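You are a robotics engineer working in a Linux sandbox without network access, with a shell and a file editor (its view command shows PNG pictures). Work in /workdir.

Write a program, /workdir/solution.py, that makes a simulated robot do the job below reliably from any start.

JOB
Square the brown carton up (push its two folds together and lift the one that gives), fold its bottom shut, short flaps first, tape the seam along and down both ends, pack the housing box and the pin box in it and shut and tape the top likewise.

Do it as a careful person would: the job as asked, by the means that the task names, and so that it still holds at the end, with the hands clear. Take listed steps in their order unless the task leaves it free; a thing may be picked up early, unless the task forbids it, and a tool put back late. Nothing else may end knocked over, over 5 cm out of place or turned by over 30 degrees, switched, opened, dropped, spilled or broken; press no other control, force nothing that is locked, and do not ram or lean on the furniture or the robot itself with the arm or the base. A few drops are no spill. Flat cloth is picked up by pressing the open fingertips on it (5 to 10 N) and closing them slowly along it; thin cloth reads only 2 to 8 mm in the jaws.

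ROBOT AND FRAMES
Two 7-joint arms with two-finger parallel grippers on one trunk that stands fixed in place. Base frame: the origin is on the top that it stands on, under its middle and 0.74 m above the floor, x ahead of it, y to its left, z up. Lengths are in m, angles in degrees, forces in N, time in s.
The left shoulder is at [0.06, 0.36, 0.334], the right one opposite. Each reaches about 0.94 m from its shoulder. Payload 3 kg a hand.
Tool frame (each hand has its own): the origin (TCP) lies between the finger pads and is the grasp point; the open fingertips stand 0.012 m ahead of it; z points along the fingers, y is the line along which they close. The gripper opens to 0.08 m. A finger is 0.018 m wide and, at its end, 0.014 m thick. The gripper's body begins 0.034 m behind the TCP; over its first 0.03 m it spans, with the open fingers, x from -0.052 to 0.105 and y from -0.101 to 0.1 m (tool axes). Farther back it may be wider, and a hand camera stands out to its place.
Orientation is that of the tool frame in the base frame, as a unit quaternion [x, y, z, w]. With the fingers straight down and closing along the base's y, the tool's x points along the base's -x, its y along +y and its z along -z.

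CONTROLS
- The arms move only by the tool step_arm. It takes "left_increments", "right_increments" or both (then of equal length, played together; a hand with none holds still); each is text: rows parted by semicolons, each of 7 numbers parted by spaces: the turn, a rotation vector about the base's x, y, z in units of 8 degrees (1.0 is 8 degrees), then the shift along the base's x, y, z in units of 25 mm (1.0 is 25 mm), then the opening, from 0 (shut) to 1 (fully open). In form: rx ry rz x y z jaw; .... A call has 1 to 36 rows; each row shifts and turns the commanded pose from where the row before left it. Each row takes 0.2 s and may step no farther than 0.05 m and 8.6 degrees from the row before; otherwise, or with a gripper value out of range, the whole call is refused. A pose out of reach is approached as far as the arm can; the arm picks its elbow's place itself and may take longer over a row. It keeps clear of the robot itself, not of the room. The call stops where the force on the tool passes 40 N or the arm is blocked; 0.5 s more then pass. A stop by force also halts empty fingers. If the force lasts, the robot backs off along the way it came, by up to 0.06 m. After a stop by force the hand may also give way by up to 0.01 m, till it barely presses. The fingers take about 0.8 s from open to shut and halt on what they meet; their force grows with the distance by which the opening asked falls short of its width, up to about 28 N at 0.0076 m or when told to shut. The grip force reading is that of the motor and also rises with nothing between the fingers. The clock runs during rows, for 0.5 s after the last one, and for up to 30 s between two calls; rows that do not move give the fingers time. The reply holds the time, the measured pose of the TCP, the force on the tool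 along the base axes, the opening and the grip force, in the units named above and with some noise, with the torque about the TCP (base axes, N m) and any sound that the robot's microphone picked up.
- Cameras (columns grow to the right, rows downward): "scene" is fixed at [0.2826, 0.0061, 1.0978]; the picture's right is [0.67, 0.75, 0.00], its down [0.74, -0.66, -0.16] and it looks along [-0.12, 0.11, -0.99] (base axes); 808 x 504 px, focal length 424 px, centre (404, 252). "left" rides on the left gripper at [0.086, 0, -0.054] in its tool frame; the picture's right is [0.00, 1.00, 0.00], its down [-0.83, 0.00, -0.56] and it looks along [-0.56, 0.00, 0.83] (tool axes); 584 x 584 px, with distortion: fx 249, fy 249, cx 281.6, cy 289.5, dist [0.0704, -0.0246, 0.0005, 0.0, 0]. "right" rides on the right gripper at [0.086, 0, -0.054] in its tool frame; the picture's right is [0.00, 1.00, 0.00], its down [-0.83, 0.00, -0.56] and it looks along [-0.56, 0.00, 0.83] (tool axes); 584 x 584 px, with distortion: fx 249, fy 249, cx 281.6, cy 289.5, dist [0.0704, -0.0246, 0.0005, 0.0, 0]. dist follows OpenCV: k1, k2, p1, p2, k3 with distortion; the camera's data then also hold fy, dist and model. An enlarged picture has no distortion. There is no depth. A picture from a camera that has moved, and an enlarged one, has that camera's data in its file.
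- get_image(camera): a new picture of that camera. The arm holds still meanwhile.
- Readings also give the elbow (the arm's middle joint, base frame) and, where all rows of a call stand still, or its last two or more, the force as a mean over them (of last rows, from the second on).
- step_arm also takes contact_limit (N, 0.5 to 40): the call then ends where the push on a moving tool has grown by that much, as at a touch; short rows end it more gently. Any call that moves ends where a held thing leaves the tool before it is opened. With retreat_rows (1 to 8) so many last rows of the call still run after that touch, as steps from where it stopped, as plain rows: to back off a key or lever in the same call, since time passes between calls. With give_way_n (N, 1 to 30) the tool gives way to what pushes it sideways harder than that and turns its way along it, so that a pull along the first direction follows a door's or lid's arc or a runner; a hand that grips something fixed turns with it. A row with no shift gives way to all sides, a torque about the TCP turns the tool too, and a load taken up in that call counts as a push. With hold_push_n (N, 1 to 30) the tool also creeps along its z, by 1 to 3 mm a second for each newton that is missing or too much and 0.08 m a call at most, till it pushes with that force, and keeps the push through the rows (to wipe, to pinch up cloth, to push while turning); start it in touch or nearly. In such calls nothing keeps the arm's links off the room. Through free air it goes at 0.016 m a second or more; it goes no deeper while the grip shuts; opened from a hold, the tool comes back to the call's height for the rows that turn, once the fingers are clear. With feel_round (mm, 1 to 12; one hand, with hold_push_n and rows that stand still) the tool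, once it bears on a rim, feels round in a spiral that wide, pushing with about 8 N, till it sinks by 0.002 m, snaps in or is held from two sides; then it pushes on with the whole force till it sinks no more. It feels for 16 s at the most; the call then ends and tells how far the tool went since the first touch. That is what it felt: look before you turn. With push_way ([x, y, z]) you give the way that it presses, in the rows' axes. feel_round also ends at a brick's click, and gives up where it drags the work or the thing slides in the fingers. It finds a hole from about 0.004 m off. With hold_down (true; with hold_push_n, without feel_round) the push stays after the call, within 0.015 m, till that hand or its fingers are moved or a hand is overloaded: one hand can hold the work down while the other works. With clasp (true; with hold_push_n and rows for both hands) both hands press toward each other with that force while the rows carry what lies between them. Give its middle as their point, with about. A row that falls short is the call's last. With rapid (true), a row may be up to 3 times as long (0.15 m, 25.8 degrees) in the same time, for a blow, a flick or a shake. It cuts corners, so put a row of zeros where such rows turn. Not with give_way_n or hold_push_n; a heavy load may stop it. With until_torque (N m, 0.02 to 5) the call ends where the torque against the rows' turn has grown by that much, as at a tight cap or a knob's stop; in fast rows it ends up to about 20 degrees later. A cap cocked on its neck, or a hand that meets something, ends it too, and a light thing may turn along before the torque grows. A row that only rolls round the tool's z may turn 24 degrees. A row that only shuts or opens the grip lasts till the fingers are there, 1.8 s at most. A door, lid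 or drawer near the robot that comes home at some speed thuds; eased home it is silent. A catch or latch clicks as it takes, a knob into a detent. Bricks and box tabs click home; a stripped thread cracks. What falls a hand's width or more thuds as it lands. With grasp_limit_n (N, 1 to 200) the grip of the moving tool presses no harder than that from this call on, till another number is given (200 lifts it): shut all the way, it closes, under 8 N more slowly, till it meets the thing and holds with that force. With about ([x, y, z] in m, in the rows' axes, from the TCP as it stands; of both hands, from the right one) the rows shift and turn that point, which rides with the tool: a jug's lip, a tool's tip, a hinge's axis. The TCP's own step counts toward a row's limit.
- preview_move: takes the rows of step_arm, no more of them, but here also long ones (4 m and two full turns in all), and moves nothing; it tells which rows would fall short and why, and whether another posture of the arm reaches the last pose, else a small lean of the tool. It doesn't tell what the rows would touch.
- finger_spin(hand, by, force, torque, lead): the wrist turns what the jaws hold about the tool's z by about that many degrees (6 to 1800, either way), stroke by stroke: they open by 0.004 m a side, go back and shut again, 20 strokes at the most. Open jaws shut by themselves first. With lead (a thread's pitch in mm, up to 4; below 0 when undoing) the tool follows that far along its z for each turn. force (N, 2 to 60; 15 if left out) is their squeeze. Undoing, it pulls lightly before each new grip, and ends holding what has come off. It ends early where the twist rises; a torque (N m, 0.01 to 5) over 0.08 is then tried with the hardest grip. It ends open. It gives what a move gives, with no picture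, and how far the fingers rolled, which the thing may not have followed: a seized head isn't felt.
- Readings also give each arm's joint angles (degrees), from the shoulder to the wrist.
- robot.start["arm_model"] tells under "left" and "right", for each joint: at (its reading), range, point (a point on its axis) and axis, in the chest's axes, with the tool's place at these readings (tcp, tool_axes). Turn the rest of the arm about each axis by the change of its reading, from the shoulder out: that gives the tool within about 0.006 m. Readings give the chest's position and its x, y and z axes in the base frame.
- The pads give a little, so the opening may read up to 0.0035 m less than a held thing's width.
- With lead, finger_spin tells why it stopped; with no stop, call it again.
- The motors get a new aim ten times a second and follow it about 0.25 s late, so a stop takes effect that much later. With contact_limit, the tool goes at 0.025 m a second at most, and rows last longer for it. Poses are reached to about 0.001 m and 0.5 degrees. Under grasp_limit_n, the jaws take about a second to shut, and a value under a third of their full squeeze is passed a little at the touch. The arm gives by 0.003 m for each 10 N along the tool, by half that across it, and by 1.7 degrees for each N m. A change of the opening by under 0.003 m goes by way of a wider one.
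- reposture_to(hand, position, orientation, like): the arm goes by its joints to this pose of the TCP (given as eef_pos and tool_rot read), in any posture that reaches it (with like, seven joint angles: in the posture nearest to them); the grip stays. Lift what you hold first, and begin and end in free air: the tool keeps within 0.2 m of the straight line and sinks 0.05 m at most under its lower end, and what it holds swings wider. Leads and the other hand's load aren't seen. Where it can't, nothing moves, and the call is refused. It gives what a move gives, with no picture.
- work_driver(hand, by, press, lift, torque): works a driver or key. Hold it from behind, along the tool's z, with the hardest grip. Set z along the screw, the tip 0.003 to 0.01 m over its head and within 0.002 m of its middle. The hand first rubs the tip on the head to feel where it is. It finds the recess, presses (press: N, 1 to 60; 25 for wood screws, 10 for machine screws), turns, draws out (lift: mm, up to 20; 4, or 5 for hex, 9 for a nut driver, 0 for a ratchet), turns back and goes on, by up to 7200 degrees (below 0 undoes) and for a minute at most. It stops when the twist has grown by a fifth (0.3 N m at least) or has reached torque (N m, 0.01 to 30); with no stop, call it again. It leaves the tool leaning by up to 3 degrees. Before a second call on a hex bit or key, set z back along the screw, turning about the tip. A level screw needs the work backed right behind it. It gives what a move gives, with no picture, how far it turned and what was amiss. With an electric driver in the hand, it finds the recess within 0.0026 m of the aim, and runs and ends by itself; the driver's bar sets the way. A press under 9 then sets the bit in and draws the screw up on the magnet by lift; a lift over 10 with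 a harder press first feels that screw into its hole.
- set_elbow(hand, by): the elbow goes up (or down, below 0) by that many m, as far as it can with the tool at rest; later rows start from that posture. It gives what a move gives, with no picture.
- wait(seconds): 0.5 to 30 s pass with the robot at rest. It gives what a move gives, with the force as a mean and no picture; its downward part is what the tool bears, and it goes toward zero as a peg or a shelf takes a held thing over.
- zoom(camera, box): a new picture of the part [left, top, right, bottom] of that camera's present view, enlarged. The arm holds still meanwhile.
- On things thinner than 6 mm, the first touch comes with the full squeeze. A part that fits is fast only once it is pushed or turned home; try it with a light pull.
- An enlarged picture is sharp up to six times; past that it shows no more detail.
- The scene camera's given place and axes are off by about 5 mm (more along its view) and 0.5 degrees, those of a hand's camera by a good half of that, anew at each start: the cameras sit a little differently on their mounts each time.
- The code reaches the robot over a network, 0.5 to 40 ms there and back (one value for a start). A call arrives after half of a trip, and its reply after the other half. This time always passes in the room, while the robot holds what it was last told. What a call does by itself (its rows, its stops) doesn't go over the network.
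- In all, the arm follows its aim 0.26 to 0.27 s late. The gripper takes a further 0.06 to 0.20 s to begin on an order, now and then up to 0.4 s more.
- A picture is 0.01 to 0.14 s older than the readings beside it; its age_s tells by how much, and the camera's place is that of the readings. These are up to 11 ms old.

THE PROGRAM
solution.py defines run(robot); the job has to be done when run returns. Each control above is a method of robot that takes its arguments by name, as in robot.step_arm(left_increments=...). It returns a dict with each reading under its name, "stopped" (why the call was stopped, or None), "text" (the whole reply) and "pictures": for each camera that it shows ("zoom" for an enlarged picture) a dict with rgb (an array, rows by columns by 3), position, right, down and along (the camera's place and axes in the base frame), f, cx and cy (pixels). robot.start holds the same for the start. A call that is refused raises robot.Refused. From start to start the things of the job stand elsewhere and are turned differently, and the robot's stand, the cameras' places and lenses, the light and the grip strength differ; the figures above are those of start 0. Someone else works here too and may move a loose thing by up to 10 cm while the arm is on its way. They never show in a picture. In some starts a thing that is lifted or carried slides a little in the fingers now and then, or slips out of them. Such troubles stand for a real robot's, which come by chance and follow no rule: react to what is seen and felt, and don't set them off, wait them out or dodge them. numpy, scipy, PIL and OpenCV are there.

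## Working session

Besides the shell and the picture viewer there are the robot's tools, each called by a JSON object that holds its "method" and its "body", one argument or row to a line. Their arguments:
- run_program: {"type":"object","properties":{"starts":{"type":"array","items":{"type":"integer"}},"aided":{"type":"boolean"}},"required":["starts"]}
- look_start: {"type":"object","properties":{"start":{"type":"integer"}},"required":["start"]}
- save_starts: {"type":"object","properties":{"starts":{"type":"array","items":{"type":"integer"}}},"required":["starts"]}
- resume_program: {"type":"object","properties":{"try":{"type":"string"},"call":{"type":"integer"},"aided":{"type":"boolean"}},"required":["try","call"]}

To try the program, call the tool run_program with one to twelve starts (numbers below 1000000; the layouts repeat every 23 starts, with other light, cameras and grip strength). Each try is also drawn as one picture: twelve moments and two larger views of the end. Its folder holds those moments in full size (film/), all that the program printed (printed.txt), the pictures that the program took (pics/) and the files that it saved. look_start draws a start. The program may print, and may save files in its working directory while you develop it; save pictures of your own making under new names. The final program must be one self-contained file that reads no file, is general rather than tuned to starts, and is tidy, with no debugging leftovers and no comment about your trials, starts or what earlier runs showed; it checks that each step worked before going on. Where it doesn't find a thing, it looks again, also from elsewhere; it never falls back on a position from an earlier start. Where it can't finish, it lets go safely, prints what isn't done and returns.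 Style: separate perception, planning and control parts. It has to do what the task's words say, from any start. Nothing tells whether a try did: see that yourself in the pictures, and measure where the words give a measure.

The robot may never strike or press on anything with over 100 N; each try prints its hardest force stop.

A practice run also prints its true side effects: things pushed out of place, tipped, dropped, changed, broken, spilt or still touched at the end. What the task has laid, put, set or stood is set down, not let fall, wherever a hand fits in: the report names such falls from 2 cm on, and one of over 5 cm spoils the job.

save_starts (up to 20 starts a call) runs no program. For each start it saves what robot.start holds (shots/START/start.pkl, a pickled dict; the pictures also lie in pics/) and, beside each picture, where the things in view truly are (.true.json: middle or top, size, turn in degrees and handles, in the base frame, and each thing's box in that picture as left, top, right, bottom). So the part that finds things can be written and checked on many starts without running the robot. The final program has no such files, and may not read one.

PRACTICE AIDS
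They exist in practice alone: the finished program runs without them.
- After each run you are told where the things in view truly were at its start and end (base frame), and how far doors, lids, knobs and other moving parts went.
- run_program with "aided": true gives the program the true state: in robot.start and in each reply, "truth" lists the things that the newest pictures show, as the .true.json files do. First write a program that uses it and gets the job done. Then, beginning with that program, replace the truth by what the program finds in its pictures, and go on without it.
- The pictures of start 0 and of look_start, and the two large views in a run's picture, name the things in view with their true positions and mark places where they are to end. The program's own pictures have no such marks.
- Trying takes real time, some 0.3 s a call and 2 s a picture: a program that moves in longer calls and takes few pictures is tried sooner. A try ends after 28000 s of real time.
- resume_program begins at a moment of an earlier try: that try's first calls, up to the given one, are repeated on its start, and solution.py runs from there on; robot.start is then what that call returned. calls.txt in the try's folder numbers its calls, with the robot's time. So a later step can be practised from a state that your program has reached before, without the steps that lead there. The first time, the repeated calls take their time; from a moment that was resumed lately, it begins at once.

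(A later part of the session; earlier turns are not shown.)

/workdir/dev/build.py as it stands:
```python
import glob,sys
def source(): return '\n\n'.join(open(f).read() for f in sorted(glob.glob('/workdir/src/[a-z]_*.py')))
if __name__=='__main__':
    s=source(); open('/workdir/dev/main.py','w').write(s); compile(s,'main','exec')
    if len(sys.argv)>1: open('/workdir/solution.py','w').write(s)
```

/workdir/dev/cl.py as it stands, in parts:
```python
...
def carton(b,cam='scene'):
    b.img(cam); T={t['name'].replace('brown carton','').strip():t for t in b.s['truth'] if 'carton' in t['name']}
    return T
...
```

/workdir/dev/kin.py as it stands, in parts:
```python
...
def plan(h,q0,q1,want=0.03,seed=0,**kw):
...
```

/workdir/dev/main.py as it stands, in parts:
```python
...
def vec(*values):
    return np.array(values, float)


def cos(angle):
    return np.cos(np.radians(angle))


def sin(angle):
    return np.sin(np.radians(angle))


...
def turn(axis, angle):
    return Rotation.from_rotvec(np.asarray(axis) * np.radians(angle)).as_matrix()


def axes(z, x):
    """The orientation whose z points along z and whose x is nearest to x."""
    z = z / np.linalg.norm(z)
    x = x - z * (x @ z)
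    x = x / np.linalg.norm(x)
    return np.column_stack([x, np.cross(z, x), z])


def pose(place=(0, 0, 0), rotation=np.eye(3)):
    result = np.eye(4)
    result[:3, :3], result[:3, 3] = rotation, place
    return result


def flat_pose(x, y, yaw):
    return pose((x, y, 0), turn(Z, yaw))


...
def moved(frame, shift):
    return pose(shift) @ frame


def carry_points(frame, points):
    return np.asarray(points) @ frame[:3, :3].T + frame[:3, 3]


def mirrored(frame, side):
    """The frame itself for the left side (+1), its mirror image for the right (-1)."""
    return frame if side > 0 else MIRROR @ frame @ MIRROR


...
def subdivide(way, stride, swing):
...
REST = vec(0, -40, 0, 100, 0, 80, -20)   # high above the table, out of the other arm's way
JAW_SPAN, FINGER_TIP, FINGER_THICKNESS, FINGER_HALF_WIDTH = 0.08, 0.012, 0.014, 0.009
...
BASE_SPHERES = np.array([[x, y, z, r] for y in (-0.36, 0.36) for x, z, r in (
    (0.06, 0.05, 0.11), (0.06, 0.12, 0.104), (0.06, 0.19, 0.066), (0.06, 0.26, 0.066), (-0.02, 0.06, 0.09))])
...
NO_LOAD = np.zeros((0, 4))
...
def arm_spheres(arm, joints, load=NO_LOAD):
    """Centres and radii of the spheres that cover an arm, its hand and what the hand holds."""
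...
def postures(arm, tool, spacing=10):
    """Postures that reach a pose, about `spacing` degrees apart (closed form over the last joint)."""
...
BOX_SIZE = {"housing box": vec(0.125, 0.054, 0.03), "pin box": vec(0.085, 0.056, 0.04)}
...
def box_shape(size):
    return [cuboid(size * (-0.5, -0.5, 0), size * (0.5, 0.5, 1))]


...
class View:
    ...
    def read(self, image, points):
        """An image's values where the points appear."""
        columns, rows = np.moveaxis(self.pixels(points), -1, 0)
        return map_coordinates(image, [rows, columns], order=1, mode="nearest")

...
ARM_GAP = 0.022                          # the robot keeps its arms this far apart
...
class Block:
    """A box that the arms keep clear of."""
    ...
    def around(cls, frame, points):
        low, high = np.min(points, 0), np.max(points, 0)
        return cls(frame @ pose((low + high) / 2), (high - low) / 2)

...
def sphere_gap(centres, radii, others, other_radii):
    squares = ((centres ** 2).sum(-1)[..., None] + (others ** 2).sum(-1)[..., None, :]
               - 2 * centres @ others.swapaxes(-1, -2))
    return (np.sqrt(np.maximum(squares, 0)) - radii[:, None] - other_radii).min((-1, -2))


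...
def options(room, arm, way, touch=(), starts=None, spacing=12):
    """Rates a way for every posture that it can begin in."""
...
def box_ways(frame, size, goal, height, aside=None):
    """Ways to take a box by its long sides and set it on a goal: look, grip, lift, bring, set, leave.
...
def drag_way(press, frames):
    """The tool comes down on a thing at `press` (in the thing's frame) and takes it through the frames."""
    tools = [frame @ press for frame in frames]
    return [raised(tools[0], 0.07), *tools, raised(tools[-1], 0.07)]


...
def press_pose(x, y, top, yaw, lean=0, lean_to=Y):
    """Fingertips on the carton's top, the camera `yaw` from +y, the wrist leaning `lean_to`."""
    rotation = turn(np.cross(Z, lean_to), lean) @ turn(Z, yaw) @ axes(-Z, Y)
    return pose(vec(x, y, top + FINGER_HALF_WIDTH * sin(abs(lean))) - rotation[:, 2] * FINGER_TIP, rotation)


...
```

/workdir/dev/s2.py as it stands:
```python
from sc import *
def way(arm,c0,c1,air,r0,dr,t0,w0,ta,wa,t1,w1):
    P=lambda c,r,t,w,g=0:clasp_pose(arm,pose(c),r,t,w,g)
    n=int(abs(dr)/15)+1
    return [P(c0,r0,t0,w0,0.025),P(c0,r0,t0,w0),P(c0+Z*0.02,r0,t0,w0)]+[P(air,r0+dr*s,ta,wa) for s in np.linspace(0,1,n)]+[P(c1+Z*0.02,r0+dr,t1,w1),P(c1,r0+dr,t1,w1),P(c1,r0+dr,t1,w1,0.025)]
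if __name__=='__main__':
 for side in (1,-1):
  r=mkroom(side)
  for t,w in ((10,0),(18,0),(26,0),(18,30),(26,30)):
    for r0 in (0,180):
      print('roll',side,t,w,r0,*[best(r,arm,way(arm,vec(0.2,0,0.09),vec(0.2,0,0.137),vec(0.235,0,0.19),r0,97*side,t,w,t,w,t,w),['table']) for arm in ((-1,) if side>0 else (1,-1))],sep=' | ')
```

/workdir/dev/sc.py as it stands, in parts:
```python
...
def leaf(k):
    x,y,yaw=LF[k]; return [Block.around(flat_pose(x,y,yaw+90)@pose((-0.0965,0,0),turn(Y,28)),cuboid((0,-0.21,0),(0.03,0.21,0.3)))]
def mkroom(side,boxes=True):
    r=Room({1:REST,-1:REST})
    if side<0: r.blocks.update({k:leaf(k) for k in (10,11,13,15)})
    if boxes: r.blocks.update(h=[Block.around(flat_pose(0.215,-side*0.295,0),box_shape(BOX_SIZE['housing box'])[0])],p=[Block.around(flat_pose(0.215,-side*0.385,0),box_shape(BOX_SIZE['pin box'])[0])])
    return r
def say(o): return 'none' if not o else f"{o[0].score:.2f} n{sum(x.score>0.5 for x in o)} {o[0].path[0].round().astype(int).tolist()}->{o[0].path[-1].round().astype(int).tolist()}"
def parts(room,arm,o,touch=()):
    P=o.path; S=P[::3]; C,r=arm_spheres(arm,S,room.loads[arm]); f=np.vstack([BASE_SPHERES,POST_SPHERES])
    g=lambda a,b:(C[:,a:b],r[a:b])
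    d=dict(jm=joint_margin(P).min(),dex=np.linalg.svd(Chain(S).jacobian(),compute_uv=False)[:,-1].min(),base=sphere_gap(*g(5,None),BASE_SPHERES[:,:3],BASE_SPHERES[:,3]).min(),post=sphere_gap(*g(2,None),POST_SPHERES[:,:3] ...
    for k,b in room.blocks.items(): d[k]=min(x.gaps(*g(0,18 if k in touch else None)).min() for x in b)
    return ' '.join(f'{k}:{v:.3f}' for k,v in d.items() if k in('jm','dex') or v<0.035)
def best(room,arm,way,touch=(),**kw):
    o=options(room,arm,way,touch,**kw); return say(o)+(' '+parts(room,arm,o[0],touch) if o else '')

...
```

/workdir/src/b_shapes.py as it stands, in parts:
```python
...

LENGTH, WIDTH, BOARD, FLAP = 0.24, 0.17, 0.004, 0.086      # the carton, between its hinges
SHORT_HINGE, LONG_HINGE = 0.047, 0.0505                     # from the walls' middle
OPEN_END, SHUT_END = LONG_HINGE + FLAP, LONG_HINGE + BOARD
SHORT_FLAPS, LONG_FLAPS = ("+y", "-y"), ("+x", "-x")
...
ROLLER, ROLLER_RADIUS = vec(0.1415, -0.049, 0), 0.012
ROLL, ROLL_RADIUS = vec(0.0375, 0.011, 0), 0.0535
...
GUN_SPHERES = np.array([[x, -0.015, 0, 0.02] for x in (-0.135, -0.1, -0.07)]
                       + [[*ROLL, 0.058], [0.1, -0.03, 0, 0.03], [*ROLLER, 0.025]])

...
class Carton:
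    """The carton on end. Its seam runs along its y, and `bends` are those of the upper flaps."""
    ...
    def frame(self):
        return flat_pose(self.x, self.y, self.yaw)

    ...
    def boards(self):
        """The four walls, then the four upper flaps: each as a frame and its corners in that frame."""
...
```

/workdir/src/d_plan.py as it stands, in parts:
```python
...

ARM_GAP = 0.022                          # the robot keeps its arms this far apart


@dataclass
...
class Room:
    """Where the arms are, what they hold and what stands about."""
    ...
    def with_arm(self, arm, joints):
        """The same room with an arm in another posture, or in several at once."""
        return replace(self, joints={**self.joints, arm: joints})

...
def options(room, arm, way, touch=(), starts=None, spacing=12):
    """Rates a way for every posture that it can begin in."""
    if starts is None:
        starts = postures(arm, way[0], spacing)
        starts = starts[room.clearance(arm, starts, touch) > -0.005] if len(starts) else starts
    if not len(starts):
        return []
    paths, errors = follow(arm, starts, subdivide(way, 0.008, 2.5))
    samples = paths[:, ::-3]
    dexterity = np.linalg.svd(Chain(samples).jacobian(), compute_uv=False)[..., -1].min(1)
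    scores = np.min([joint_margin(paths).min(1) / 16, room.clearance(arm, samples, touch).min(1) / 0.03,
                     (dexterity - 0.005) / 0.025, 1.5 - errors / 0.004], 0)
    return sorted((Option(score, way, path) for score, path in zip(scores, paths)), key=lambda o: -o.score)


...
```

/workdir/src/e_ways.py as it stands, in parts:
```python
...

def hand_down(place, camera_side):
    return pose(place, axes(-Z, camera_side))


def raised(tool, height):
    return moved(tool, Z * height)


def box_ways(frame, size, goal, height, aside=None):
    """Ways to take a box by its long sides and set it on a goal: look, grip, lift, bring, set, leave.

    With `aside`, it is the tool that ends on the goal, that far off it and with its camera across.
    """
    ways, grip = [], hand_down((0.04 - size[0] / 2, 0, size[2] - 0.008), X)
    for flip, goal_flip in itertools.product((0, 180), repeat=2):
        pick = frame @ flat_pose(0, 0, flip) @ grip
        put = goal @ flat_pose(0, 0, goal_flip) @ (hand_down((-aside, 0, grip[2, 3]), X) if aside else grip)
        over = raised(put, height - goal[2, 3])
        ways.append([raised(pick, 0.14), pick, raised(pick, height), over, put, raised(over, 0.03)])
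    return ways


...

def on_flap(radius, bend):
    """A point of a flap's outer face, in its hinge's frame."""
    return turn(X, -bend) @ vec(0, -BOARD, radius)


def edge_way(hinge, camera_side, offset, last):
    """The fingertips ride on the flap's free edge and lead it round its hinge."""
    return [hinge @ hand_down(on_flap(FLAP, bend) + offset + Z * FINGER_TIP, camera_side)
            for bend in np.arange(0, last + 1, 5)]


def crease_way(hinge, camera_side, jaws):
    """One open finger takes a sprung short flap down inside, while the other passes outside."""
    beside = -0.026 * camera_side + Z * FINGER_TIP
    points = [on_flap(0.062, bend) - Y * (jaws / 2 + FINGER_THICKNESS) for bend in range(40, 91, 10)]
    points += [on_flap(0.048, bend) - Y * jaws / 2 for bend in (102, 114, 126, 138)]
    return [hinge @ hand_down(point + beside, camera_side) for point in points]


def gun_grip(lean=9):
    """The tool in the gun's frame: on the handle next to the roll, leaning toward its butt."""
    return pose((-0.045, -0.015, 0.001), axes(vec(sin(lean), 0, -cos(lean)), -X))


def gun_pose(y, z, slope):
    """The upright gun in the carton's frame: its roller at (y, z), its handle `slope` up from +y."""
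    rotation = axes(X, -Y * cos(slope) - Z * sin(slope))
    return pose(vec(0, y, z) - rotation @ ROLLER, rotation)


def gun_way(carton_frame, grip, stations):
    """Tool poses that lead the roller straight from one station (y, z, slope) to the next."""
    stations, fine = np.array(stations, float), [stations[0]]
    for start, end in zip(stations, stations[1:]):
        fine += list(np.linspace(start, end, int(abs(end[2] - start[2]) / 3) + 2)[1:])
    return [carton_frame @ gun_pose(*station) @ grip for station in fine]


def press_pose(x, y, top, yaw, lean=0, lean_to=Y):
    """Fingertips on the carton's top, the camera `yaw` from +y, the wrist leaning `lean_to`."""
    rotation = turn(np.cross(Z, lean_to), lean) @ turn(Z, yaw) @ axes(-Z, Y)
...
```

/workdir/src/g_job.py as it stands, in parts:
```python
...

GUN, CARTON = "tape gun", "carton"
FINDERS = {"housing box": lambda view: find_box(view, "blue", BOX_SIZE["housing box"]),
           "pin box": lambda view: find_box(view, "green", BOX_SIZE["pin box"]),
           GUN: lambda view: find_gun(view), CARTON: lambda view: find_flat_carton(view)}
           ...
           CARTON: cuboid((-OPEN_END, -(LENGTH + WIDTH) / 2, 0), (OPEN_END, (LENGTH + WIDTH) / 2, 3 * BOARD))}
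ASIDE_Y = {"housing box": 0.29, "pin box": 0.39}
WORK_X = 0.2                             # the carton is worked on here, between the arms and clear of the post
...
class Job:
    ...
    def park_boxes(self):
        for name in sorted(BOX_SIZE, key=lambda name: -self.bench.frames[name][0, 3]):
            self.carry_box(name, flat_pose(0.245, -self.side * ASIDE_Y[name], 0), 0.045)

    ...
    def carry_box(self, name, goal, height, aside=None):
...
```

```bash
cd /workdir/dev; python3 - <<'E'
s=open('sc.py').read()
s=s.replace("    for k,b in room.blocks.items(): d[k]","    oc,orr=arm_spheres(-arm,np.atleast_2d(room.joints[-arm]),room.loads[-arm]); d['other']=sphere_gap(C,r,oc.reshape(-1,3),np.tile(orr,len(oc))).min()-ARM_GAP\n    for k,b in room.blocks.items(): d[k]")
open('sc.py','w').write(s)
E
cat > s7.py <<'E'
from sc import *
for side in (1,-1):
    r=mkroom(side,False)
    for y in (0.33,0.345,0.36):
      r.blocks['h']=[Block.around(flat_pose(0.255,-side*(y-0.085),0),box_shape(BOX_SIZE['housing box'])[0])]
      for x in (0.255,0.27):
        o=sorted([x for w in box_ways(flat_pose(0.2,-side*0.12,100),BOX_SIZE['pin box'],flat_pose(x,-side*y,0),0.045) for x in options(r,side,w,('table',))],key=lambda o:-o.score)
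        print(side,x,y,say(o),parts(r,side,o[0],('table',)))
E
python3 s7.py; cat s3.py | head -40
```

```text
1 0.255 0.33 0.37 n0 [-8, 72, 91, 130, -76, 79, 40]->[27, 83, 80, 80, -82, 82, -74] jm:10.441 dex:0.111 base:0.032 other:0.028 h:0.011
1 0.27 0.33 0.37 n0 [-8, 72, 91, 130, -76, 79, 40]->[27, 83, 80, 79, -82, 82, -76] jm:10.283 dex:0.109 h:0.011
1 0.255 0.345 0.37 n0 [-8, 72, 91, 130, -76, 79, 40]->[30, 84, 80, 75, -82, 82, -75] jm:9.762 dex:0.103 base:0.028 other:0.019 h:0.011
1 0.27 0.345 0.37 n0 [-8, 72, 91, 130, -76, 79, 40]->[30, 84, 80, 74, -82, 82, -77] jm:9.593 dex:0.100 other:0.029 h:0.011
1 0.255 0.36 0.25 n0 [-8, 72, 91, 130, -76, 79, 40]->[34, 85, 80, 70, -81, 83, -77] jm:9.036 dex:0.093 base:0.026 other:0.010 h:0.011
1 0.27 0.36 0.37 n0 [-8, 72, 91, 130, -76, 79, 40]->[34, 85, 80, 69, -81, 83, -79] jm:8.851 dex:0.090 other:0.021 h:0.011
-1 0.255 0.33 0.37 n0 [-8, 72, 91, 130, -76, 79, 20]->[27, 83, 80, 80, -81, 81, -74] jm:11.011 dex:0.111 base:0.032 other:0.025 h:0.011
-1 0.27 0.33 0.37 n0 [-8, 72, 91, 130, -76, 79, 20]->[27, 83, 80, 79, -81, 81, -76] jm:10.845 dex:0.109 h:0.011
-1 0.255 0.345 0.37 n0 [-8, 72, 91, 130, -76, 79, 20]->[30, 83, 80, 75, -81, 82, -76] jm:10.299 dex:0.103 base:0.028 other:0.016 h:0.011
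-1 0.27 0.345 0.37 n0 [-8, 72, 91, 130, -76, 79, 20]->[30, 84, 80, 74, -81, 82, -77] jm:10.122 dex:0.100 other:0.026 h:0.011
-1 0.255 0.36 0.25 n0 [-8, 72, 91, 130, -76, 79, 20]->[34, 84, 80, 70, -81, 82, -77] jm:9.536 dex:0.093 base:0.025 other:0.008 h:0.011
-1 0.27 0.36 0.37 n0 [-8, 72, 91, 130, -76, 79, 20]->[34, 84, 80, 69, -81, 82, -79] jm:9.340 dex:0.090 other:0.018 h:0.011
from s2 import *
side=-1; r=mkroom(side)
for (t,w),(t1,w1) in (((26,0),(26,0)),((26,0),(26,12)),((26,12),(26,12)),((26,8),(26,20)),((30,10),(30,10)),((30,15),(30,15)),((22,0),(22,12))):
  for r0 in (176,):
    print('flip',t,w,t1,w1,r0,*[best(r,arm,way(arm,vec(0.2,0,0.117),vec(0.2,0,0.075),vec(0.235,0,0.18),r0,-194,t,w,t,w,t1,w1),['table']) for arm in (1,-1)],sep='\n   ')
```

```bash
cd /workdir; python3 - <<'E'
s=open('src/g_job.py').read()
s=s.replace('ASIDE_Y = {"housing box": 0.29, "pin box": 0.39}','ASIDE = {"housing box": (0.25, 0.275), "pin box": (0.265, 0.358)}      # on the side away from the gun')
s=s.replace("            self.carry_box(name, flat_pose(0.245, -self.side * ASIDE_Y[name], 0), 0.045)","            self.carry_box(name, mirrored(flat_pose(*ASIDE[name], 0), -self.side), 0.045)")
open('src/g_job.py','w').write(s)
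E
python3 dev/build.py; cat solution.py; sed -i 's/drive.run(robot.*)/drive.run(robot)/' solution.py
```

```text
import sys; sys.path.insert(0,'/workdir/dev')
import drive
def run(robot): drive.run(robot)
```

{"method": "run_program", "body": {
  "starts": [0,15],
  "aided": true
}}

```text
start 0: the program ran to its end; ended at 48 s after 29 calls; force stops 0; side effects: dp housings is still touched; picture: runs/050_start0/film.png
truly, at the start (base frame, m): housing box middle [0.196, -0.172, 0.015], turned -57.0 degrees; brown carton inside top [0.16, 0.165, 0.089], turned 90.0 degrees; pin box middle [0.043, -0.122, 0.02], turned -80.0 degrees; brown carton back bottom flap middle [0.209, 0.335, 0.012], turned to 0.0 degrees (shut 90.0, open 0.0)
truly, at the end (base frame, m): housing box middle [0.156, -0.247, 0.015], turned -54.0 degrees; pin box middle [0.043, -0.122, 0.02], turned -80.0 degrees; brown carton left bottom flap middle [0.205, 0.13, 0.009], turned to 0.0 degrees (shut 90.0, open 0.0); brown carton front bottom flap middle [0.209, 0.165, 0.002], turned to 0.0 degrees (shut 90.0, open 0.0); brown carton left top flap middle [0.025, 0.13, 0.009], turned to 0.0 degrees (shut 90.0, open 0.0); brown carton front top flap middle [0.021, 0.165, 0.002], turned to 0.0 degrees (shut 90.0, open 0.0)
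truly, parts that move: brown carton back bottom flap turns from 90 (shut) to 0 (open) degrees: 0 at the start, 0 to 0 on the way, 0 at the end; brown carton left bottom flap turns from 90 (shut) to 0 (open) degrees: 0 at the start, 0 to 0 on the way, 0 at the end; brown carton front bottom flap turns from 90 (shut) to 0 (open) degrees: 0 at the start, 0 to 0 on the way, 0 at the end; brown carton left wall turns from 90 (shut) to 0 (open) degrees: 2 at the start, 2 to 2 on the way, 2 at the end; brown carton left top flap turns from 90 (shut) to 0 (open) degrees: 0 at the start, 0 to 0 on the way, 0 at the end; brown carton front top flap turns from 90 (shut) to 0 (open) degrees: 0 at the start, 0 to 0 on the way, 0 at the end
== 0 look the table over call 0 t 0
== 1 set the boxes aside call 21 t 34
   [27|pic5] find_box [0.198, -0.171, 122.669] a1.00 v1.00 | housingbox:[0.196, -0.172, 0.015],-57.0
FAILED   File "/workdir/dev/main.py", line 1073, in attempt
    step()
    ~~~~^^
  File "/workdir/dev/main.py", line 1085, in park_boxes
    self.carry_box(name, mirrored(flat_pose(*ASIDE[name], 0), -self.side), 0.045)
    ~~~~~~~~~~~~~~^^^^^^^^^^^^^^^^^^^^^^^^^^^^^^^^^^^^^^^^^^^^^^^^^^^^^^^^^^^^^^^
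  File "/workdir/dev/main.py", line 1119, in carry_box
    raise Trouble(f"a finger met something beside the {name}")
main.Trouble: a finger met something beside the housing box

start 15: the program ran to its end; ended at 58 s after 32 calls; force stops 0; side effects: none; picture: runs/050_start15/film.png
truly, at the start (base frame, m): housing box middle [0.043, 0.199, 0.015], turned -159.0 degrees; brown carton inside top [0.124, -0.112, 0.089], turned -80.0 degrees; pin box middle [0.192, 0.217, 0.02], turned -22.0 degrees; leaflet middle [0.49, -0.091, 0.133], turned -76.0 degrees; brown carton back top flap middle [0.289, -0.256, 0.012], turned to 0.0 degrees (shut 90.0, open 0.0); clipboard middle [0.5, 0.38, 0.009], turned -84.0 degrees; red tape gun middle [0.246, -0.492, 0.029], turned 3.0 degrees; brown carton back wall middle [0.196, -0.272, 0.012], turned to 178.0 degrees (shut 90.0, open 0.0); brown carton front top flap middle [0.26, -0.088, 0.002], turned to 0.0 degrees (shut 90.0, open 0.0); brown carton left top flap middle [0.25, -0.054, 0.009], turned to 0.0 degrees (shut 90.0, open 0.0)
truly, at the end (base frame, m): brown carton middle [0.168, -0.104, 0.002], turned -80.0 degrees; housing box middle [0.043, 0.199, 0.015], turned -159.0 degrees; brown carton inside top [0.124, -0.112, 0.089], turned -80.0 degrees; pin box middle [0.267, 0.357, 0.02], turned 0.0 degrees; clipboard middle [0.5, 0.38, 0.009], turned -84.0 degrees; brown carton left top flap middle [0.25, -0.054, 0.009], turned to 0.0 degrees (shut 90.0, open 0.0); brown carton left wall middle [0.162, -0.069, 0.009], turned to 2.0 degrees (shut 90.0, open 0.0)
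truly, parts that move: brown carton back top flap turns from 90 (shut) to 0 (open) degrees: 0 at the start, 0 to 0 on the way, 0 at the end; brown carton back wall turns from 90 (shut) to 0 (open) degrees: 178 at the start, 178 to 178 on the way, 178 at the end; brown carton front top flap turns from 90 (shut) to 0 (open) degrees: 0 at the start, 0 to 0 on the way, 0 at the end; brown carton left top flap turns from 90 (shut) to 0 (open) degrees: 0 at the start, 0 to 0 on the way, 0 at the end; brown carton back bottom flap turns from 90 (shut) to 0 (open) degrees: 0 at the start, 0 to 0 on the way, 0 at the end; brown carton left wall turns from 90 (shut) to 0 (open) degrees: 2 at the start, 2 to 2 on the way, 2 at the end; brown carton front bottom flap turns from 90 (shut) to 0 (open) degrees: 0 at the start, 0 to 0 on the way, 0 at the end; brown carton left bottom flap turns from 90 (shut) to 0 (open) degrees: 0 at the start, 0 to 0 on the way, 0 at the end
== 0 look the table over call 0 t 0
== 1 set the boxes aside call 20 t 34
   [21] plan right 0.49 [10, 67, 83, 112, -71, 76, -40]
   [25|pic5] find_box [0.189, 0.217, 158.389] a1.00 v1.00 | pinbox:[0.192, 0.217, 0.02],-22.0
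   [25] plan right 0.47 [10, 64, 81, 112, -68, 73, -42]
   [25] plan right 0.47 [10, 64, 81, 112, -68, 73, -42]
   [32] plan right NONE best -9.00
FAILED     ~~~~~~~~~~~~~~^^^^^^^^^^^^^^^^^^^^^^^^^^^^^^^^^^^^^^^^^^^^^^^^^^^^^^^^^^^^^^^
  File "/workdir/dev/main.py", line 1111, in carry_box
    way = self.bench.approach(arm, name, drag_ways, touch)
  File "/workdir/dev/main.py", line 1042, in approach
    self.rig.begin(arm, ways_for(before), touch)
    ~~~~~~~~~~~~~~^^^^^^^^^^^^^^^^^^^^^^^^^^^^^^
  File "/workdir/dev/main.py", line 955, in begin
    raise Trouble(f"the {ARM_NAME[arm]} arm cannot get at it")
main.Trouble: the right arm cannot get at it
```

```bash
cd /workdir/dev; cat > s7.py <<'E'
from sc import *
side=-1
r=mkroom(side,False); r.blocks['p']=[Block.around(flat_pose(0.265,-side*0.358,0),box_shape(BOX_SIZE['pin box'])[0])]
for x,y in ((0.043,0.199),(0.0,0.16),(0.0,0.21),(0.04,0.1),(0.156,0.247),(-0.04,0.15),(0.1,0.21),(0.19,0.3)):
    res=[]
    for lean,to in ((0,0),(20,0),(35,0),(20,-45),(35,-45),(20,-90),(35,-25)):
      for yaw in (0,90,180,270):
        d=turn(Z,to)@X
        w=drag_way(press_pose(0,0,0.03,yaw,lean,d),[flat_pose(x,y,0),flat_pose(0.2,np.clip(y,-.15,.15),0)])
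        o=options(r,side,w,('table',))
        if o: res.append((round(o[0].score,2),lean,to,yaw))
    print(x,y,sorted(res)[::-1][:6])
E
time python3 s7.py
```

```text
0.043 0.199 [(np.float64(1.02), 35, -45, 180), (np.float64(0.64), 35, -25, 180), (np.float64(0.56), 20, -45, 180), (np.float64(0.35), 20, -90, 180), (np.float64(-0.0), 35, 0, 180), (np.float64(-0.18), 35, -45, 270)]
0.0 0.16 [(np.float64(0.6), 35, -45, 0), (np.float64(0.33), 35, 0, 180), (np.float64(0.22), 35, -25, 0), (np.float64(0.18), 20, 0, 180), (np.float64(0.17), 20, -90, 0), (np.float64(0.02), 20, -45, 0)]
0.0 0.21 [(np.float64(0.6), 35, -45, 180), (np.float64(0.24), 35, -25, 180), (np.float64(0.17), 20, -45, 180), (np.float64(-0.13), 20, -90, 180), (np.float64(-0.41), 20, -90, 270), (np.float64(-0.53), 35, -45, 270)]
0.04 0.1 [(np.float64(0.88), 35, 0, 0), (np.float64(0.5), 20, 0, 0), (np.float64(0.26), 35, -25, 0), (np.float64(0.15), 0, 0, 0), (np.float64(-0.1), 35, 0, 180), (np.float64(-0.11), 20, -45, 0)]
0.156 0.247 [(np.float64(0.72), 35, -45, 180), (np.float64(0.72), 35, -45, 0), (np.float64(0.71), 35, -25, 180), (np.float64(0.71), 35, -25, 0), (np.float64(0.55), 35, -45, 270), (np.float64(0.55), 35, -45, 90)]
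-0.04 0.15 [(np.float64(0.25), 35, -45, 0), (np.float64(-0.0), 20, 0, 0), (np.float64(-0.01), 35, 0, 0), (np.float64(-0.07), 20, 0, 270), (np.float64(-0.16), 35, 0, 270), (np.float64(-0.16), 35, 0, 90)]
0.1 0.21 [(np.float64(1.29), 35, -45, 180), (np.float64(1.0), 35, -25, 180), (np.float64(0.67), 20, -90, 180), (np.float64(0.62), 20, -45, 180), (np.float64(0.47), 35, 0, 180), (np.float64(0.17), 35, -45, 270)]
0.19 0.3 [(np.float64(0.81), 35, -45, 270), (np.float64(0.55), 35, -25, 270), (np.float64(0.39), 20, -45, 270), (np.float64(0.32), 35, 0, 270), (np.float64(0.31), 20, 0, 270), (np.float64(0.18), 35, -25, 180)]
real	0m4.375s
user	0m4.277s
sys	0m0.211s
```

```bash
cd /workdir; python3 - <<'E'
s=open('src/e_ways.py').read()
i=s.index('def on_flap'); 
s=s[:i]+'''def on_flap(radius, bend):
    """A point of a flap's outer face, in its hinge's frame."""
    return turn(X, -bend) @ vec(0, -BOARD, radius)


def edge_ways(carton, flap, bends):
    """The shut fingertips ride on the flap's free edge and lead it round its hinge.

    The hand fits between the upright long flaps only lengthwise and beside their middle.
    """
    hinge = carton.frame @ carton.hinge(flap)
    if flap in SHORT_FLAPS:
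        hands = [hand_down(-camera * OFF_CENTRE - Y * 0.005, camera) for camera in (X, -X)]
    else:
        hands = [hand_down(X * along - Y * 0.001, -Y) for along in (0, 0.04, -0.04)]
    return [[hinge @ moved(hand, on_flap(FLAP, bend) + Z * FINGER_TIP) for bend in bends] for hand in hands]


def crease_ways(carton, flap):
    """One open finger takes a sprung short flap down inside, while the other passes outside."""
    hinge = carton.frame @ carton.hinge(flap)
    points = [on_flap(0.062, bend) - Y * (CREASE_JAWS / 2 + FINGER_THICKNESS) for bend in range(40, 91, 10)]
    points += [on_flap(0.048, bend) - Y * CREASE_JAWS / 2 for bend in (102, 114, 126, 138)]
    return [[hinge @ hand_down(point - camera * OFF_CENTRE + Z * FINGER_TIP, camera) for point in points]
            for camera in (X, -X)]


def press_pose(x, y, top, yaw, lean=0, lean_to=Y):
    """Fingertips on a thing's top, the camera `yaw` from +y, the wrist leaning toward `lean_to`."""
    rotation = turn(np.cross(Z, lean_to), lean) @ turn(Z, yaw) @ axes(-Z, Y)
    corner = np.abs(rotation[2, :2]) @ (FINGER_HALF_WIDTH, FINGER_THICKNESS)
    return pose(vec(x, y, top + corner) - rotation[:, 2] * FINGER_TIP, rotation)


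def hold_ways(carton, places, leans):
    """Open fingers come down astride the seam, one on each long flap."""
    presses = [carton.frame @ press_pose(0, y, carton.top, yaw, lean)
               for y in places for lean in leans for yaw in (0, 180)]
    return [[raised(press, 0.075), press] for press in presses]


def backstop_ways(carton):
    """Shut fingers come down on the taped end of the carton, beside the seam."""
    presses = [carton.frame @ press_pose(x, y, carton.top, yaw, lean, lean_to)
               for x, y in ((-0.05, 0.04), (-0.05, 0.085), (0.05, 0.085)) for yaw in (0, 90, 180, 270)
               for lean, lean_to in ((0, Y), (25, Y), (25, -X), (25, X))]
    return [[raised(press, 0.03), press] for press in presses]


def gun_grip(lean=9):
    """The tool in the gun's frame: on the handle next to the roll, leaning toward its butt."""
    return pose((-0.045, -0.015, 0.001), axes(vec(sin(lean), 0, -cos(lean)), -X))


def gun_pose(y, z, slope):
    """The upright gun in the carton's frame: its roller at (y, z), its handle `slope` up from +y."""
    rotation = axes(X, -Y * cos(slope) - Z * sin(slope))
    return pose(vec(0, y, z) - rotation @ ROLLER, rotation)


def tape_legs(carton, grip):
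    """The tool's way for each leg of a run of tape, from the +y end to the -y end."""
    def leg(*stations):
        stations = np.array(stations, float) + (0, carton.top, 0)
        fine = [stations[0]]
        for start, end in zip(stations, stations[1:]):
            fine += list(np.linspace(start, end, int(abs(end[2] - start[2]) / 3) + 2)[1:])
        return [carton.frame @ gun_pose(*station) @ grip for station in fine]

    edge, r = LENGTH / 2 + BOARD, ROLLER_RADIUS
    wall = edge + r
    return {"near": leg((wall + 0.02, -TAIL, 47), (wall + 0.008, -TAIL, 47)),
            "up": leg((wall, -TAIL, 47), (wall, -0.02, 47), (wall, 0, 54)),
            "over": leg(*((edge + r * cos(a), r * sin(a), 54 + a / 11) for a in (0, 30, 60, 90))),
            "lock": leg((edge, r, 62), (edge - 0.03, r, 66)),
            "along": leg((edge - 0.03, r, 66), (0.02 - edge, r, 136)),
            "end": leg((0.02 - edge, r, 136), (-edge, r, 138)),
            "round": leg(*((-edge - r * sin(a), r * cos(a), 138 + a / 45) for a in (0, 30, 60, 90))),
            "down": leg((-wall, 0, 140), (-wall, -TAIL, 140)),
            "cut": leg((-wall, -TAIL, 140), (-wall, -TAIL, 133), (-wall - 0.004, -TAIL, 125)),
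            "away": leg((-wall - 0.004, -TAIL, 125), (-wall - 0.025, -TAIL + 0.01, 125))}
'''
s=s.replace('''def hand_down(place''','''OFF_CENTRE = 0.026                       # the hand with its camera is centred this far from the tool
CREASE_JAWS = 0.07
TAIL = 0.057                             # the tape runs this far down the ends


def hand_down(place''',1)
s=s.replace('def box_ways(frame, size, goal, height, aside=None):','def box_ways(frame, size, goal, height, narrow=False):').replace('With `aside`, it is the tool that ends on the goal, that far off it and with its camera across.','Where it is `narrow`, it is the hand with its camera that is centred on the goal.').replace('(hand_down((-aside, 0, grip[2, 3]), X) if aside else grip)','(hand_down((-OFF_CENTRE, 0, grip[2, 3]), X) if narrow else grip)')
s+='''

def gun_load(grip):
    return np.c_[carry_points(np.linalg.inv(grip), GUN_SPHERES[:, :3]), GUN_SPHERES[:, 3]]


@dataclass
class TapePlan:
    score: float
    legs: dict
    gun: Option
    holder: Option
    backstop: Option


def plan_taping(room, arm, carton, grip):
    """Postures for the gun's arm, and for the other one as it holds the carton at each end, or None."""
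    legs = tape_legs(carton, grip)
    shut = replace(carton, bends=dict.fromkeys(carton.bends, 90))
    room = Room({**room.joints, -arm: REST}, {arm: gun_load(grip), -arm: NO_LOAD},
                {**room.blocks, CARTON: [Block.around(*board) for board in shut.boards()]})
    way = sum(legs.values(), [])
    counts = np.cumsum([len(subdivide(leg, *FINE)) - 1 for leg in legs.values()])
    locked, at_end = (counts[list(legs).index(name)] for name in ("lock", "along"))

    def helper(ways, gun_path):
        busy = room.with_arm(arm, gun_path[::-5])
        return max((o for way in ways for o in options(busy, -arm, way, (CARTON,))), key=lambda o: o.score, default=None)

    plans = []
    for gun in options(room, arm, way, (CARTON,), spacing=6)[:4]:
        if gun.score > max((plan.score for plan in plans), default=0):
            holder = helper(hold_ways(carton, (-0.09, -0.065, -0.03), (-30, 0, 30)), gun.path[:locked + 3])
            backstop = helper(backstop_ways(carton), gun.path[at_end:])
            if holder and backstop:
                plans.append(TapePlan(min(gun.score, holder.score, backstop.score), legs, gun, holder, backstop))
    return max(plans, key=lambda plan: plan.score, default=None)
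'''
open('src/e_ways.py','w').write(s)
s=open('src/d_plan.py').read()
s=s.replace("ARM_GAP = 0.022                          # the robot keeps its arms this far apart\n","ARM_GAP = 0.022                          # the robot keeps its arms this far apart\nFINE = (0.008, 2.5)                      # shift and turn between the poses at which a way is tried\n").replace("subdivide(way, 0.008, 2.5)","subdivide(way, *FINE)")
open('src/d_plan.py','w').write(s)
s=open('src/g_job.py').read()
s=s.replace('GUN, CARTON = "tape gun", "carton"\n','')
open('src/g_job.py','w').write(s)
s=open('src/b_shapes.py').read()
s=s.replace('LENGTH, WIDTH, BOARD','GUN, CARTON = "tape gun", "carton"\n\nLENGTH, WIDTH, BOARD',1)
open('src/b_shapes.py','w').write(s)
E
python3 dev/build.py; cd dev; cat > s8.py <<'E'
from sc import *
def rm(side,lf=(10,11,13,15)):
    r=Room({1:REST,-1:REST})
    if side<0: r.blocks.update({k:leaf(k) for k in lf})
    return r
def desc(c,o):
    L=np.linalg.inv(c.frame)@o.way[-1]; return f"{o.score:.2f} tip{(L[:3,3]+L[:3,2]*0.012)[:2].round(2).tolist()} z{L[:3,2].round(1).tolist()} cam{L[:3,0].round(1).tolist()}"
if __name__=='__main__':
  for side,places in ((-1,((0.178,-0.02,-2),(0.17,-0.02,-2))),(1,((0.195,0.025,0),(0.205,0.025,0)))):
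    for mid in (OPEN_END,0.056):
      for pl in places:
        t=time.time(); c=Carton(*pl,mid); r=rm(side); p=plan_taping(r,side,c,gun_grip())
        r.loads[side]=gun_load(gun_grip())
        if p: print(side,mid,pl,f'{p.score:.2f} gun {p.gun.score:.2f}',p.gun.path[0].round().astype(int).tolist(),parts(r,side,p.gun),'| H',desc(c,p.holder),'| B',desc(c,p.backstop),f'{time.time()-t:.1f}s')
        else: print(side,mid,pl,None,best(r,side,sum(tape_legs(c,gun_grip()).values(),[]),spacing=6))
E
python3 s8.py
```

```text
-1 0.1365 (0.178, -0.02, -2) -0.54 gun 0.55 [47, 57, 23, 66, 51, 106, 100] jm:17.110 dex:0.082 base:0.013 self:0.035 other:0.022 | H -0.54 tip[-0.0, -0.03] z[0.0, -0.5, -0.9] cam[-0.0, -0.9, 0.5] | B 1.47 tip[0.05, 0.08] z[-0.4, 0.0, -0.9] cam[0.0, 1.0, 0.0] 2.6s
-1 0.1365 (0.17, -0.02, -2) 0.26 gun 0.34 [40, 60, 36, 69, 42, 101, 103] jm:15.932 dex:0.084 base:0.007 self:0.010 other:0.014 | H 0.26 tip[0.0, -0.06] z[0.0, -0.5, -0.9] cam[-0.0, -0.9, 0.5] | B 1.47 tip[0.05, 0.08] z[-0.4, 0.0, -0.9] cam[0.0, 1.0, 0.0] 2.5s
-1 0.056 (0.178, -0.02, -2) 0.13 gun 0.27 [42, 69, 34, 63, 38, 101, 100] jm:16.588 dex:0.073 base:0.004 self:0.010 other:0.022 13:0.007 | H 0.13 tip[0.0, -0.06] z[0.0, -0.5, -0.9] cam[-0.0, -0.9, 0.5] | B 1.47 tip[0.05, 0.08] z[-0.4, 0.0, -0.9] cam[0.0, 1.0, 0.0] 3.0s
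-1 0.056 (0.17, -0.02, -2) -0.08 gun 0.08 [45, 66, 29, 64, 42, 101, 98] jm:15.161 dex:0.076 base:-0.002 self:0.013 other:0.014 13:0.014 | H -0.08 tip[0.0, -0.06] z[0.0, -0.5, -0.9] cam[-0.0, -0.9, 0.5] | B 1.43 tip[0.05, 0.08] z[-0.4, 0.0, -0.9] cam[0.0, 1.0, 0.0] 3.0s
1 0.1365 (0.195, 0.025, 0) None -0.07 n0 [-14, -2, 14, 153, 7, 113, -40]->[26, 45, 43, 87, 41, 102, 94] jm:7.117 dex:0.103 base:-0.005 self:0.027 other:0.028
1 0.1365 (0.205, 0.025, 0) 0.21 gun 0.21 [-2, -1, 2, 151, 7, 113, -40] jm:9.612 dex:0.102 base:0.004 | H 1.41 tip[0.0, -0.03] z[0.0, 0.0, -1.0] cam[-0.0, -1.0, 0.0] | B 0.88 tip[-0.05, 0.09] z[0.4, 0.0, -0.9] cam[0.9, -0.0, 0.4] 0.7s
1 0.056 (0.195, 0.025, 0) None none
1 0.056 (0.205, 0.025, 0) None -0.08 n0 [-37, 16, 35, 151, 2, 99, -33]->[24, 56, 46, 85, 32, 97, 92] jm:9.803 dex:0.095 base:-0.005 self:0.029
```

```bash
cd /workdir/dev; cat >> sc.py <<'E'

def who(room,arm,o):
    C,r=arm_spheres(arm,o.path,room.loads[arm]); out=[]
    def mn(a,b,c,rr,tag,off=0):
        d=np.linalg.norm(C[:,a:b,None]-c[...,None,:,:],axis=-1)-r[a:b,None]-rr; t,i,j=np.unravel_index(d.argmin(),d.shape); out.append(f'{tag}:{d.min()-off:.3f}@{t}/{len(C)} s{i+a}-{j}')
    mn(5,None,BASE_SPHERES[:,:3],BASE_SPHERES[:,3],'base'); mn(10,None,C[:,:5],r[:5],'self')
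    oc,orr=arm_spheres(-arm,room.joints[-arm],room.loads[-arm]); mn(0,None,oc,orr,'other',ARM_GAP)
    return ' '.join(out)
E
cat > s9.py <<'E'
from s8 import *
for side,pl in ((-1,(0.178,-0.02,-2)),(1,(0.195,0.025,0)),(1,(0.205,0.025,0))):
    for mid in (OPEN_END,0.056):
        c=Carton(*pl,mid); r=rm(side); r.loads[side]=gun_load(gun_grip())
        w=sum(tape_legs(c,gun_grip()).values(),[])
        o=options(r,side,w,starts=postures(side,w[0],6))
        print(side,mid,pl,say(o),who(r,side,o[0]))
E
python3 s9.py; grep -n "would meet" -r ../runs/04[5-9]*/printed.txt | head
```

```text
-1 0.1365 (0.178, -0.02, -2) 0.55 n5 [44, 59, 29, 67, 46, 104, 102]->[4, -17, 7, 155, 21, 123, -23] base:0.013@0/137 s32-6 self:0.027@117/137 s31-0 other:0.022@10/137 s30-0
-1 0.056 (0.178, -0.02, -2) 0.27 n0 [42, 69, 34, 63, 38, 101, 100]->[-14, -4, 26, 157, 20, 108, -28] base:0.004@0/137 s32-5 self:0.010@104/137 s29-0 other:0.022@17/137 s29-0
1 0.1365 (0.195, 0.025, 0) -0.07 n0 [-14, -2, 14, 153, 7, 113, -40]->[26, 45, 43, 87, 41, 102, 94] base:-0.005@0/137 s32-6 self:0.027@20/137 s32-0 other:0.028@122/137 s29-0
1 0.056 (0.195, 0.025, 0) -0.37 n0 [-43, 16, 40, 152, 1, 98, -33]->[22, 57, 49, 87, 30, 95, 93] base:-0.014@0/137 s32-5 self:0.013@19/137 s29-0 other:0.028@110/137 s29-0
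1 0.1365 (0.205, 0.025, 0) 0.21 n0 [-2, -1, 2, 151, 7, 113, -40]->[33, 43, 32, 85, 46, 107, 91] base:0.004@0/137 s32-6 self:0.045@20/137 s32-0 other:0.038@122/137 s29-0
1 0.056 (0.205, 0.025, 0) -0.08 n0 [-37, 16, 35, 151, 2, 99, -33]->[24, 56, 46, 85, 32, 97, 92] base:-0.005@0/137 s32-5 self:0.028@19/137 s29-0 other:0.038@110/137 s29-0
../runs/047_start0/printed.txt:4:   [32] l p[0.2195, -0.2287, 0.0723] F[0.7, 0.6, -0.6] o0.0529  left hand out of reach, approached as far as the arm can: row 7 (row 7: the arm would meet the robot's body; short by 0.005 m and 
../runs/047_start15/printed.txt:7:   [39] r p[0.2103, 0.2561, 0.0815] F[0.4, -0.3, -3.2] o0.0559  right hand out of reach, approached as far as the arm can: row 18 (row 18: the arm would meet the robot's body; short by 0.006 m a
../runs/047_start15/printed.txt:8:   [40] r p[0.2108, 0.256, 0.063] F[0.5, -0.7, -2.5] o0.0559  right hand out of reach, approached as far as the arm can: row 2 (row 2: the arm would meet the robot's body; short by 0.006 m and
../runs/048_start0/printed.txt:1:["left hand out of reach, approached as far as the arm can: row 35 (row 35: the arm would meet the robot's body; short by 0.007 m and 0.0 degrees)"]
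../runs/048_start0/printed.txt:2:['left hand out of reach, approached as far as the arm can: row 17 (row 17: the arm would meet the other arm; short by 0.004 m and 0.0 degrees)']
```

```bash
cd /workdir; python3 - <<'E'
s=open('src/b_shapes.py').read()
s=s.replace("""                       + [[*ROLL, 0.058], [0.1, -0.03, 0, 0.03], [*ROLLER, 0.025]])""","""                       + [[*ROLL + 0.028 * vec(cos(a), sin(a), 0), 0.031] for a in range(0, 360, 60)]
                       + [[0.1, -0.03, 0, 0.03], [*ROLLER, 0.025]])""")
open('src/b_shapes.py','w').write(s)
E
python3 dev/build.py; cd dev; cat > s9.py <<'E'
from s8 import *
def pair(r,side,p):
    counts=np.cumsum([len(subdivide(l,*FINE))-1 for l in p.legs.values()]); n=counts[3]+3
    C,rr=arm_spheres(side,p.gun.path[:n],gun_load(gun_grip())); H,hr=arm_spheres(-side,p.holder.path)
    d=np.linalg.norm(C[:,None,:,None]-H[None,:,None],axis=-1)-rr[:,None]-hr; t,u,i,j=np.unravel_index(d.argmin(),d.shape)
    return f'pair {d.min():.3f} t{t}/{n} u{u}/{len(H)} g{i} h{j} q{p.holder.path[-1].round().astype(int).tolist()}'
if __name__=='__main__':
 for side,pl in ((-1,(0.178,-0.02,-2)),(-1,(0.17,-0.02,-2)),(-1,(0.178,-0.04,-2)),(-1,(0.178,0,-2)),(-1,(0.178,-0.02,-8)),(-1,(0.178,-0.02,4)),(1,(0.205,0.025,0)),(1,(0.205,0.0,0))):
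    for mid in (OPEN_END,0.056):
        c=Carton(*pl,mid); r=rm(side); p=plan_taping(r,side,c,gun_grip()); r.loads[side]=gun_load(gun_grip())
        if not p: print(side,mid,pl,None); continue
        print(side,mid,pl,f'{p.score:.2f} gun {p.gun.score:.2f}',parts(r,side,p.gun),'| H',desc(c,p.holder),pair(r,side,p),f'B {p.backstop.score:.2f}')
E
python3 s9.py
```

```text
-1 0.1365 (0.178, -0.02, -2) -0.54 gun 0.74 jm:17.110 dex:0.082 base:0.023 self:0.035 other:0.022 | H -0.54 tip[-0.0, -0.03] z[0.0, -0.5, -0.9] cam[-0.0, -0.9, 0.5] pair 0.005 t0/28 u0/11 g5 h23 q[37, -17, 46, 159, 82, 16, 95] B 1.47
-1 0.056 (0.178, -0.02, -2) -0.02 gun 0.33 jm:16.564 dex:0.073 base:0.015 self:0.023 other:0.022 13:0.007 | H -0.02 tip[0.0, -0.06] z[0.0, -0.5, -0.9] cam[-0.0, -0.9, 0.5] pair 0.006 t0/28 u0/11 g5 h15 q[-18, -35, 102, 150, 111, 34, 79] B 1.47
-1 0.1365 (0.17, -0.02, -2) 0.26 gun 0.34 jm:15.932 dex:0.084 base:0.017 self:0.010 other:0.014 | H 0.26 tip[0.0, -0.06] z[0.0, -0.5, -0.9] cam[-0.0, -0.9, 0.5] pair 0.016 t0/28 u0/11 g5 h16 q[12, -22, 72, 153, 87, 22, 96] B 1.47
-1 0.056 (0.17, -0.02, -2) -0.08 gun 0.38 jm:15.161 dex:0.076 base:0.008 self:0.013 other:0.014 13:0.014 | H -0.08 tip[0.0, -0.06] z[0.0, -0.5, -0.9] cam[-0.0, -0.9, 0.5] pair 0.013 t0/28 u0/11 g5 h15 q[-16, -36, 102, 150, 112, 34, 80] B 1.43
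-1 0.1365 (0.178, -0.04, -2) 0.26 gun 0.50 jm:17.104 dex:0.092 base:0.035 self:0.015 other:0.023 | H 0.26 tip[0.0, -0.06] z[0.0, -0.5, -0.9] cam[-0.0, -0.9, 0.5] pair 0.020 t0/28 u0/11 g5 h16 q[20, -8, 64, 151, 76, 11, 101] B 1.48
-1 0.056 (0.178, -0.04, -2) 0.10 gun 0.30 jm:16.279 dex:0.086 base:0.015 self:0.017 other:0.025 13:0.006 15:0.033 | H 0.10 tip[0.0, -0.06] z[0.0, -0.5, -0.9] cam[-0.0, -0.9, 0.5] pair 0.017 t0/28 u0/11 g5 h15 q[-23, -33, 107, 146, 110, 31, 80] B 1.48
-1 0.1365 (0.178, 0, -2) -1.57 gun 0.54 jm:17.361 dex:0.067 base:0.014 other:0.022 | H -1.57 tip[-0.0, -0.03] z[0.0, -0.5, -0.9] cam[-0.0, 0.9, -0.5] pair -0.025 t27/28 u10/11 g39 h23 q[44, -19, 38, 163, 82, 16, -86] B 1.40
-1 0.056 (0.178, 0, -2) -0.54 gun 0.26 jm:16.940 dex:0.055 base:0.005 other:0.022 13:0.008 | H -0.54 tip[-0.0, -0.03] z[0.0, -0.5, -0.9] cam[-0.0, -0.9, 0.5] pair -0.001 t0/28 u0/11 g5 h23 q[-2, -83, 97, 163, 124, 76, 97] B 1.33
-1 0.1365 (0.178, -0.02, -8) 0.04 gun 0.04 jm:10.913 dex:0.088 base:0.018 self:0.001 | H 0.22 tip[0.0, -0.06] z[0.0, -0.5, -0.9] cam[-0.0, -0.9, 0.5] pair 0.013 t0/28 u0/11 g5 h16 q[-1, -50, 80, 153, 97, 53, 91] B 1.48
-1 0.056 (0.178, -0.02, -8) None
-1 0.1365 (0.178, -0.02, 4) None
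-1 0.056 (0.178, -0.02, 4) None
1 0.1365 (0.205, 0.025, 0) 0.60 gun 0.60 jm:9.612 dex:0.102 base:0.021 | H 1.41 tip[0.0, -0.03] z[0.0, 0.0, -1.0] cam[-0.0, -1.0, 0.0] pair 0.065 t27/28 u10/11 g39 h25 q[-36, 66, 103, 151, -67, 75, 25] B 0.88
1 0.056 (0.205, 0.025, 0) 0.45 gun 0.45 jm:11.079 dex:0.095 base:0.012 | H 1.37 tip[0.0, -0.03] z[0.0, 0.0, -1.0] cam[-0.0, -1.0, 0.0] pair 0.065 t27/28 u10/11 g39 h25 q[-31, 73, 88, 152, -83, 75, 30] B 1.41
1 0.1365 (0.205, 0.0, 0) 0.48 gun 0.48 jm:7.699 dex:0.089 base:0.028 | H 1.19 tip[0.0, -0.03] z[0.0, 0.0, -1.0] cam[-0.0, -1.0, 0.0] pair 0.065 t27/28 u10/11 g39 h25 q[141, -75, -76, 155, -71, 82, 26] B 0.65
1 0.056 (0.205, 0.0, 0) 0.74 gun 0.74 jm:12.310 dex:0.083 base:0.020 | H 1.13 tip[0.0, -0.03] z[0.0, 0.0, -1.0] cam[-0.0, -1.0, 0.0] pair 0.065 t27/28 u10/11 g39 h25 q[-37, 80, 89, 156, -87, 80, 29] B 0.99
```

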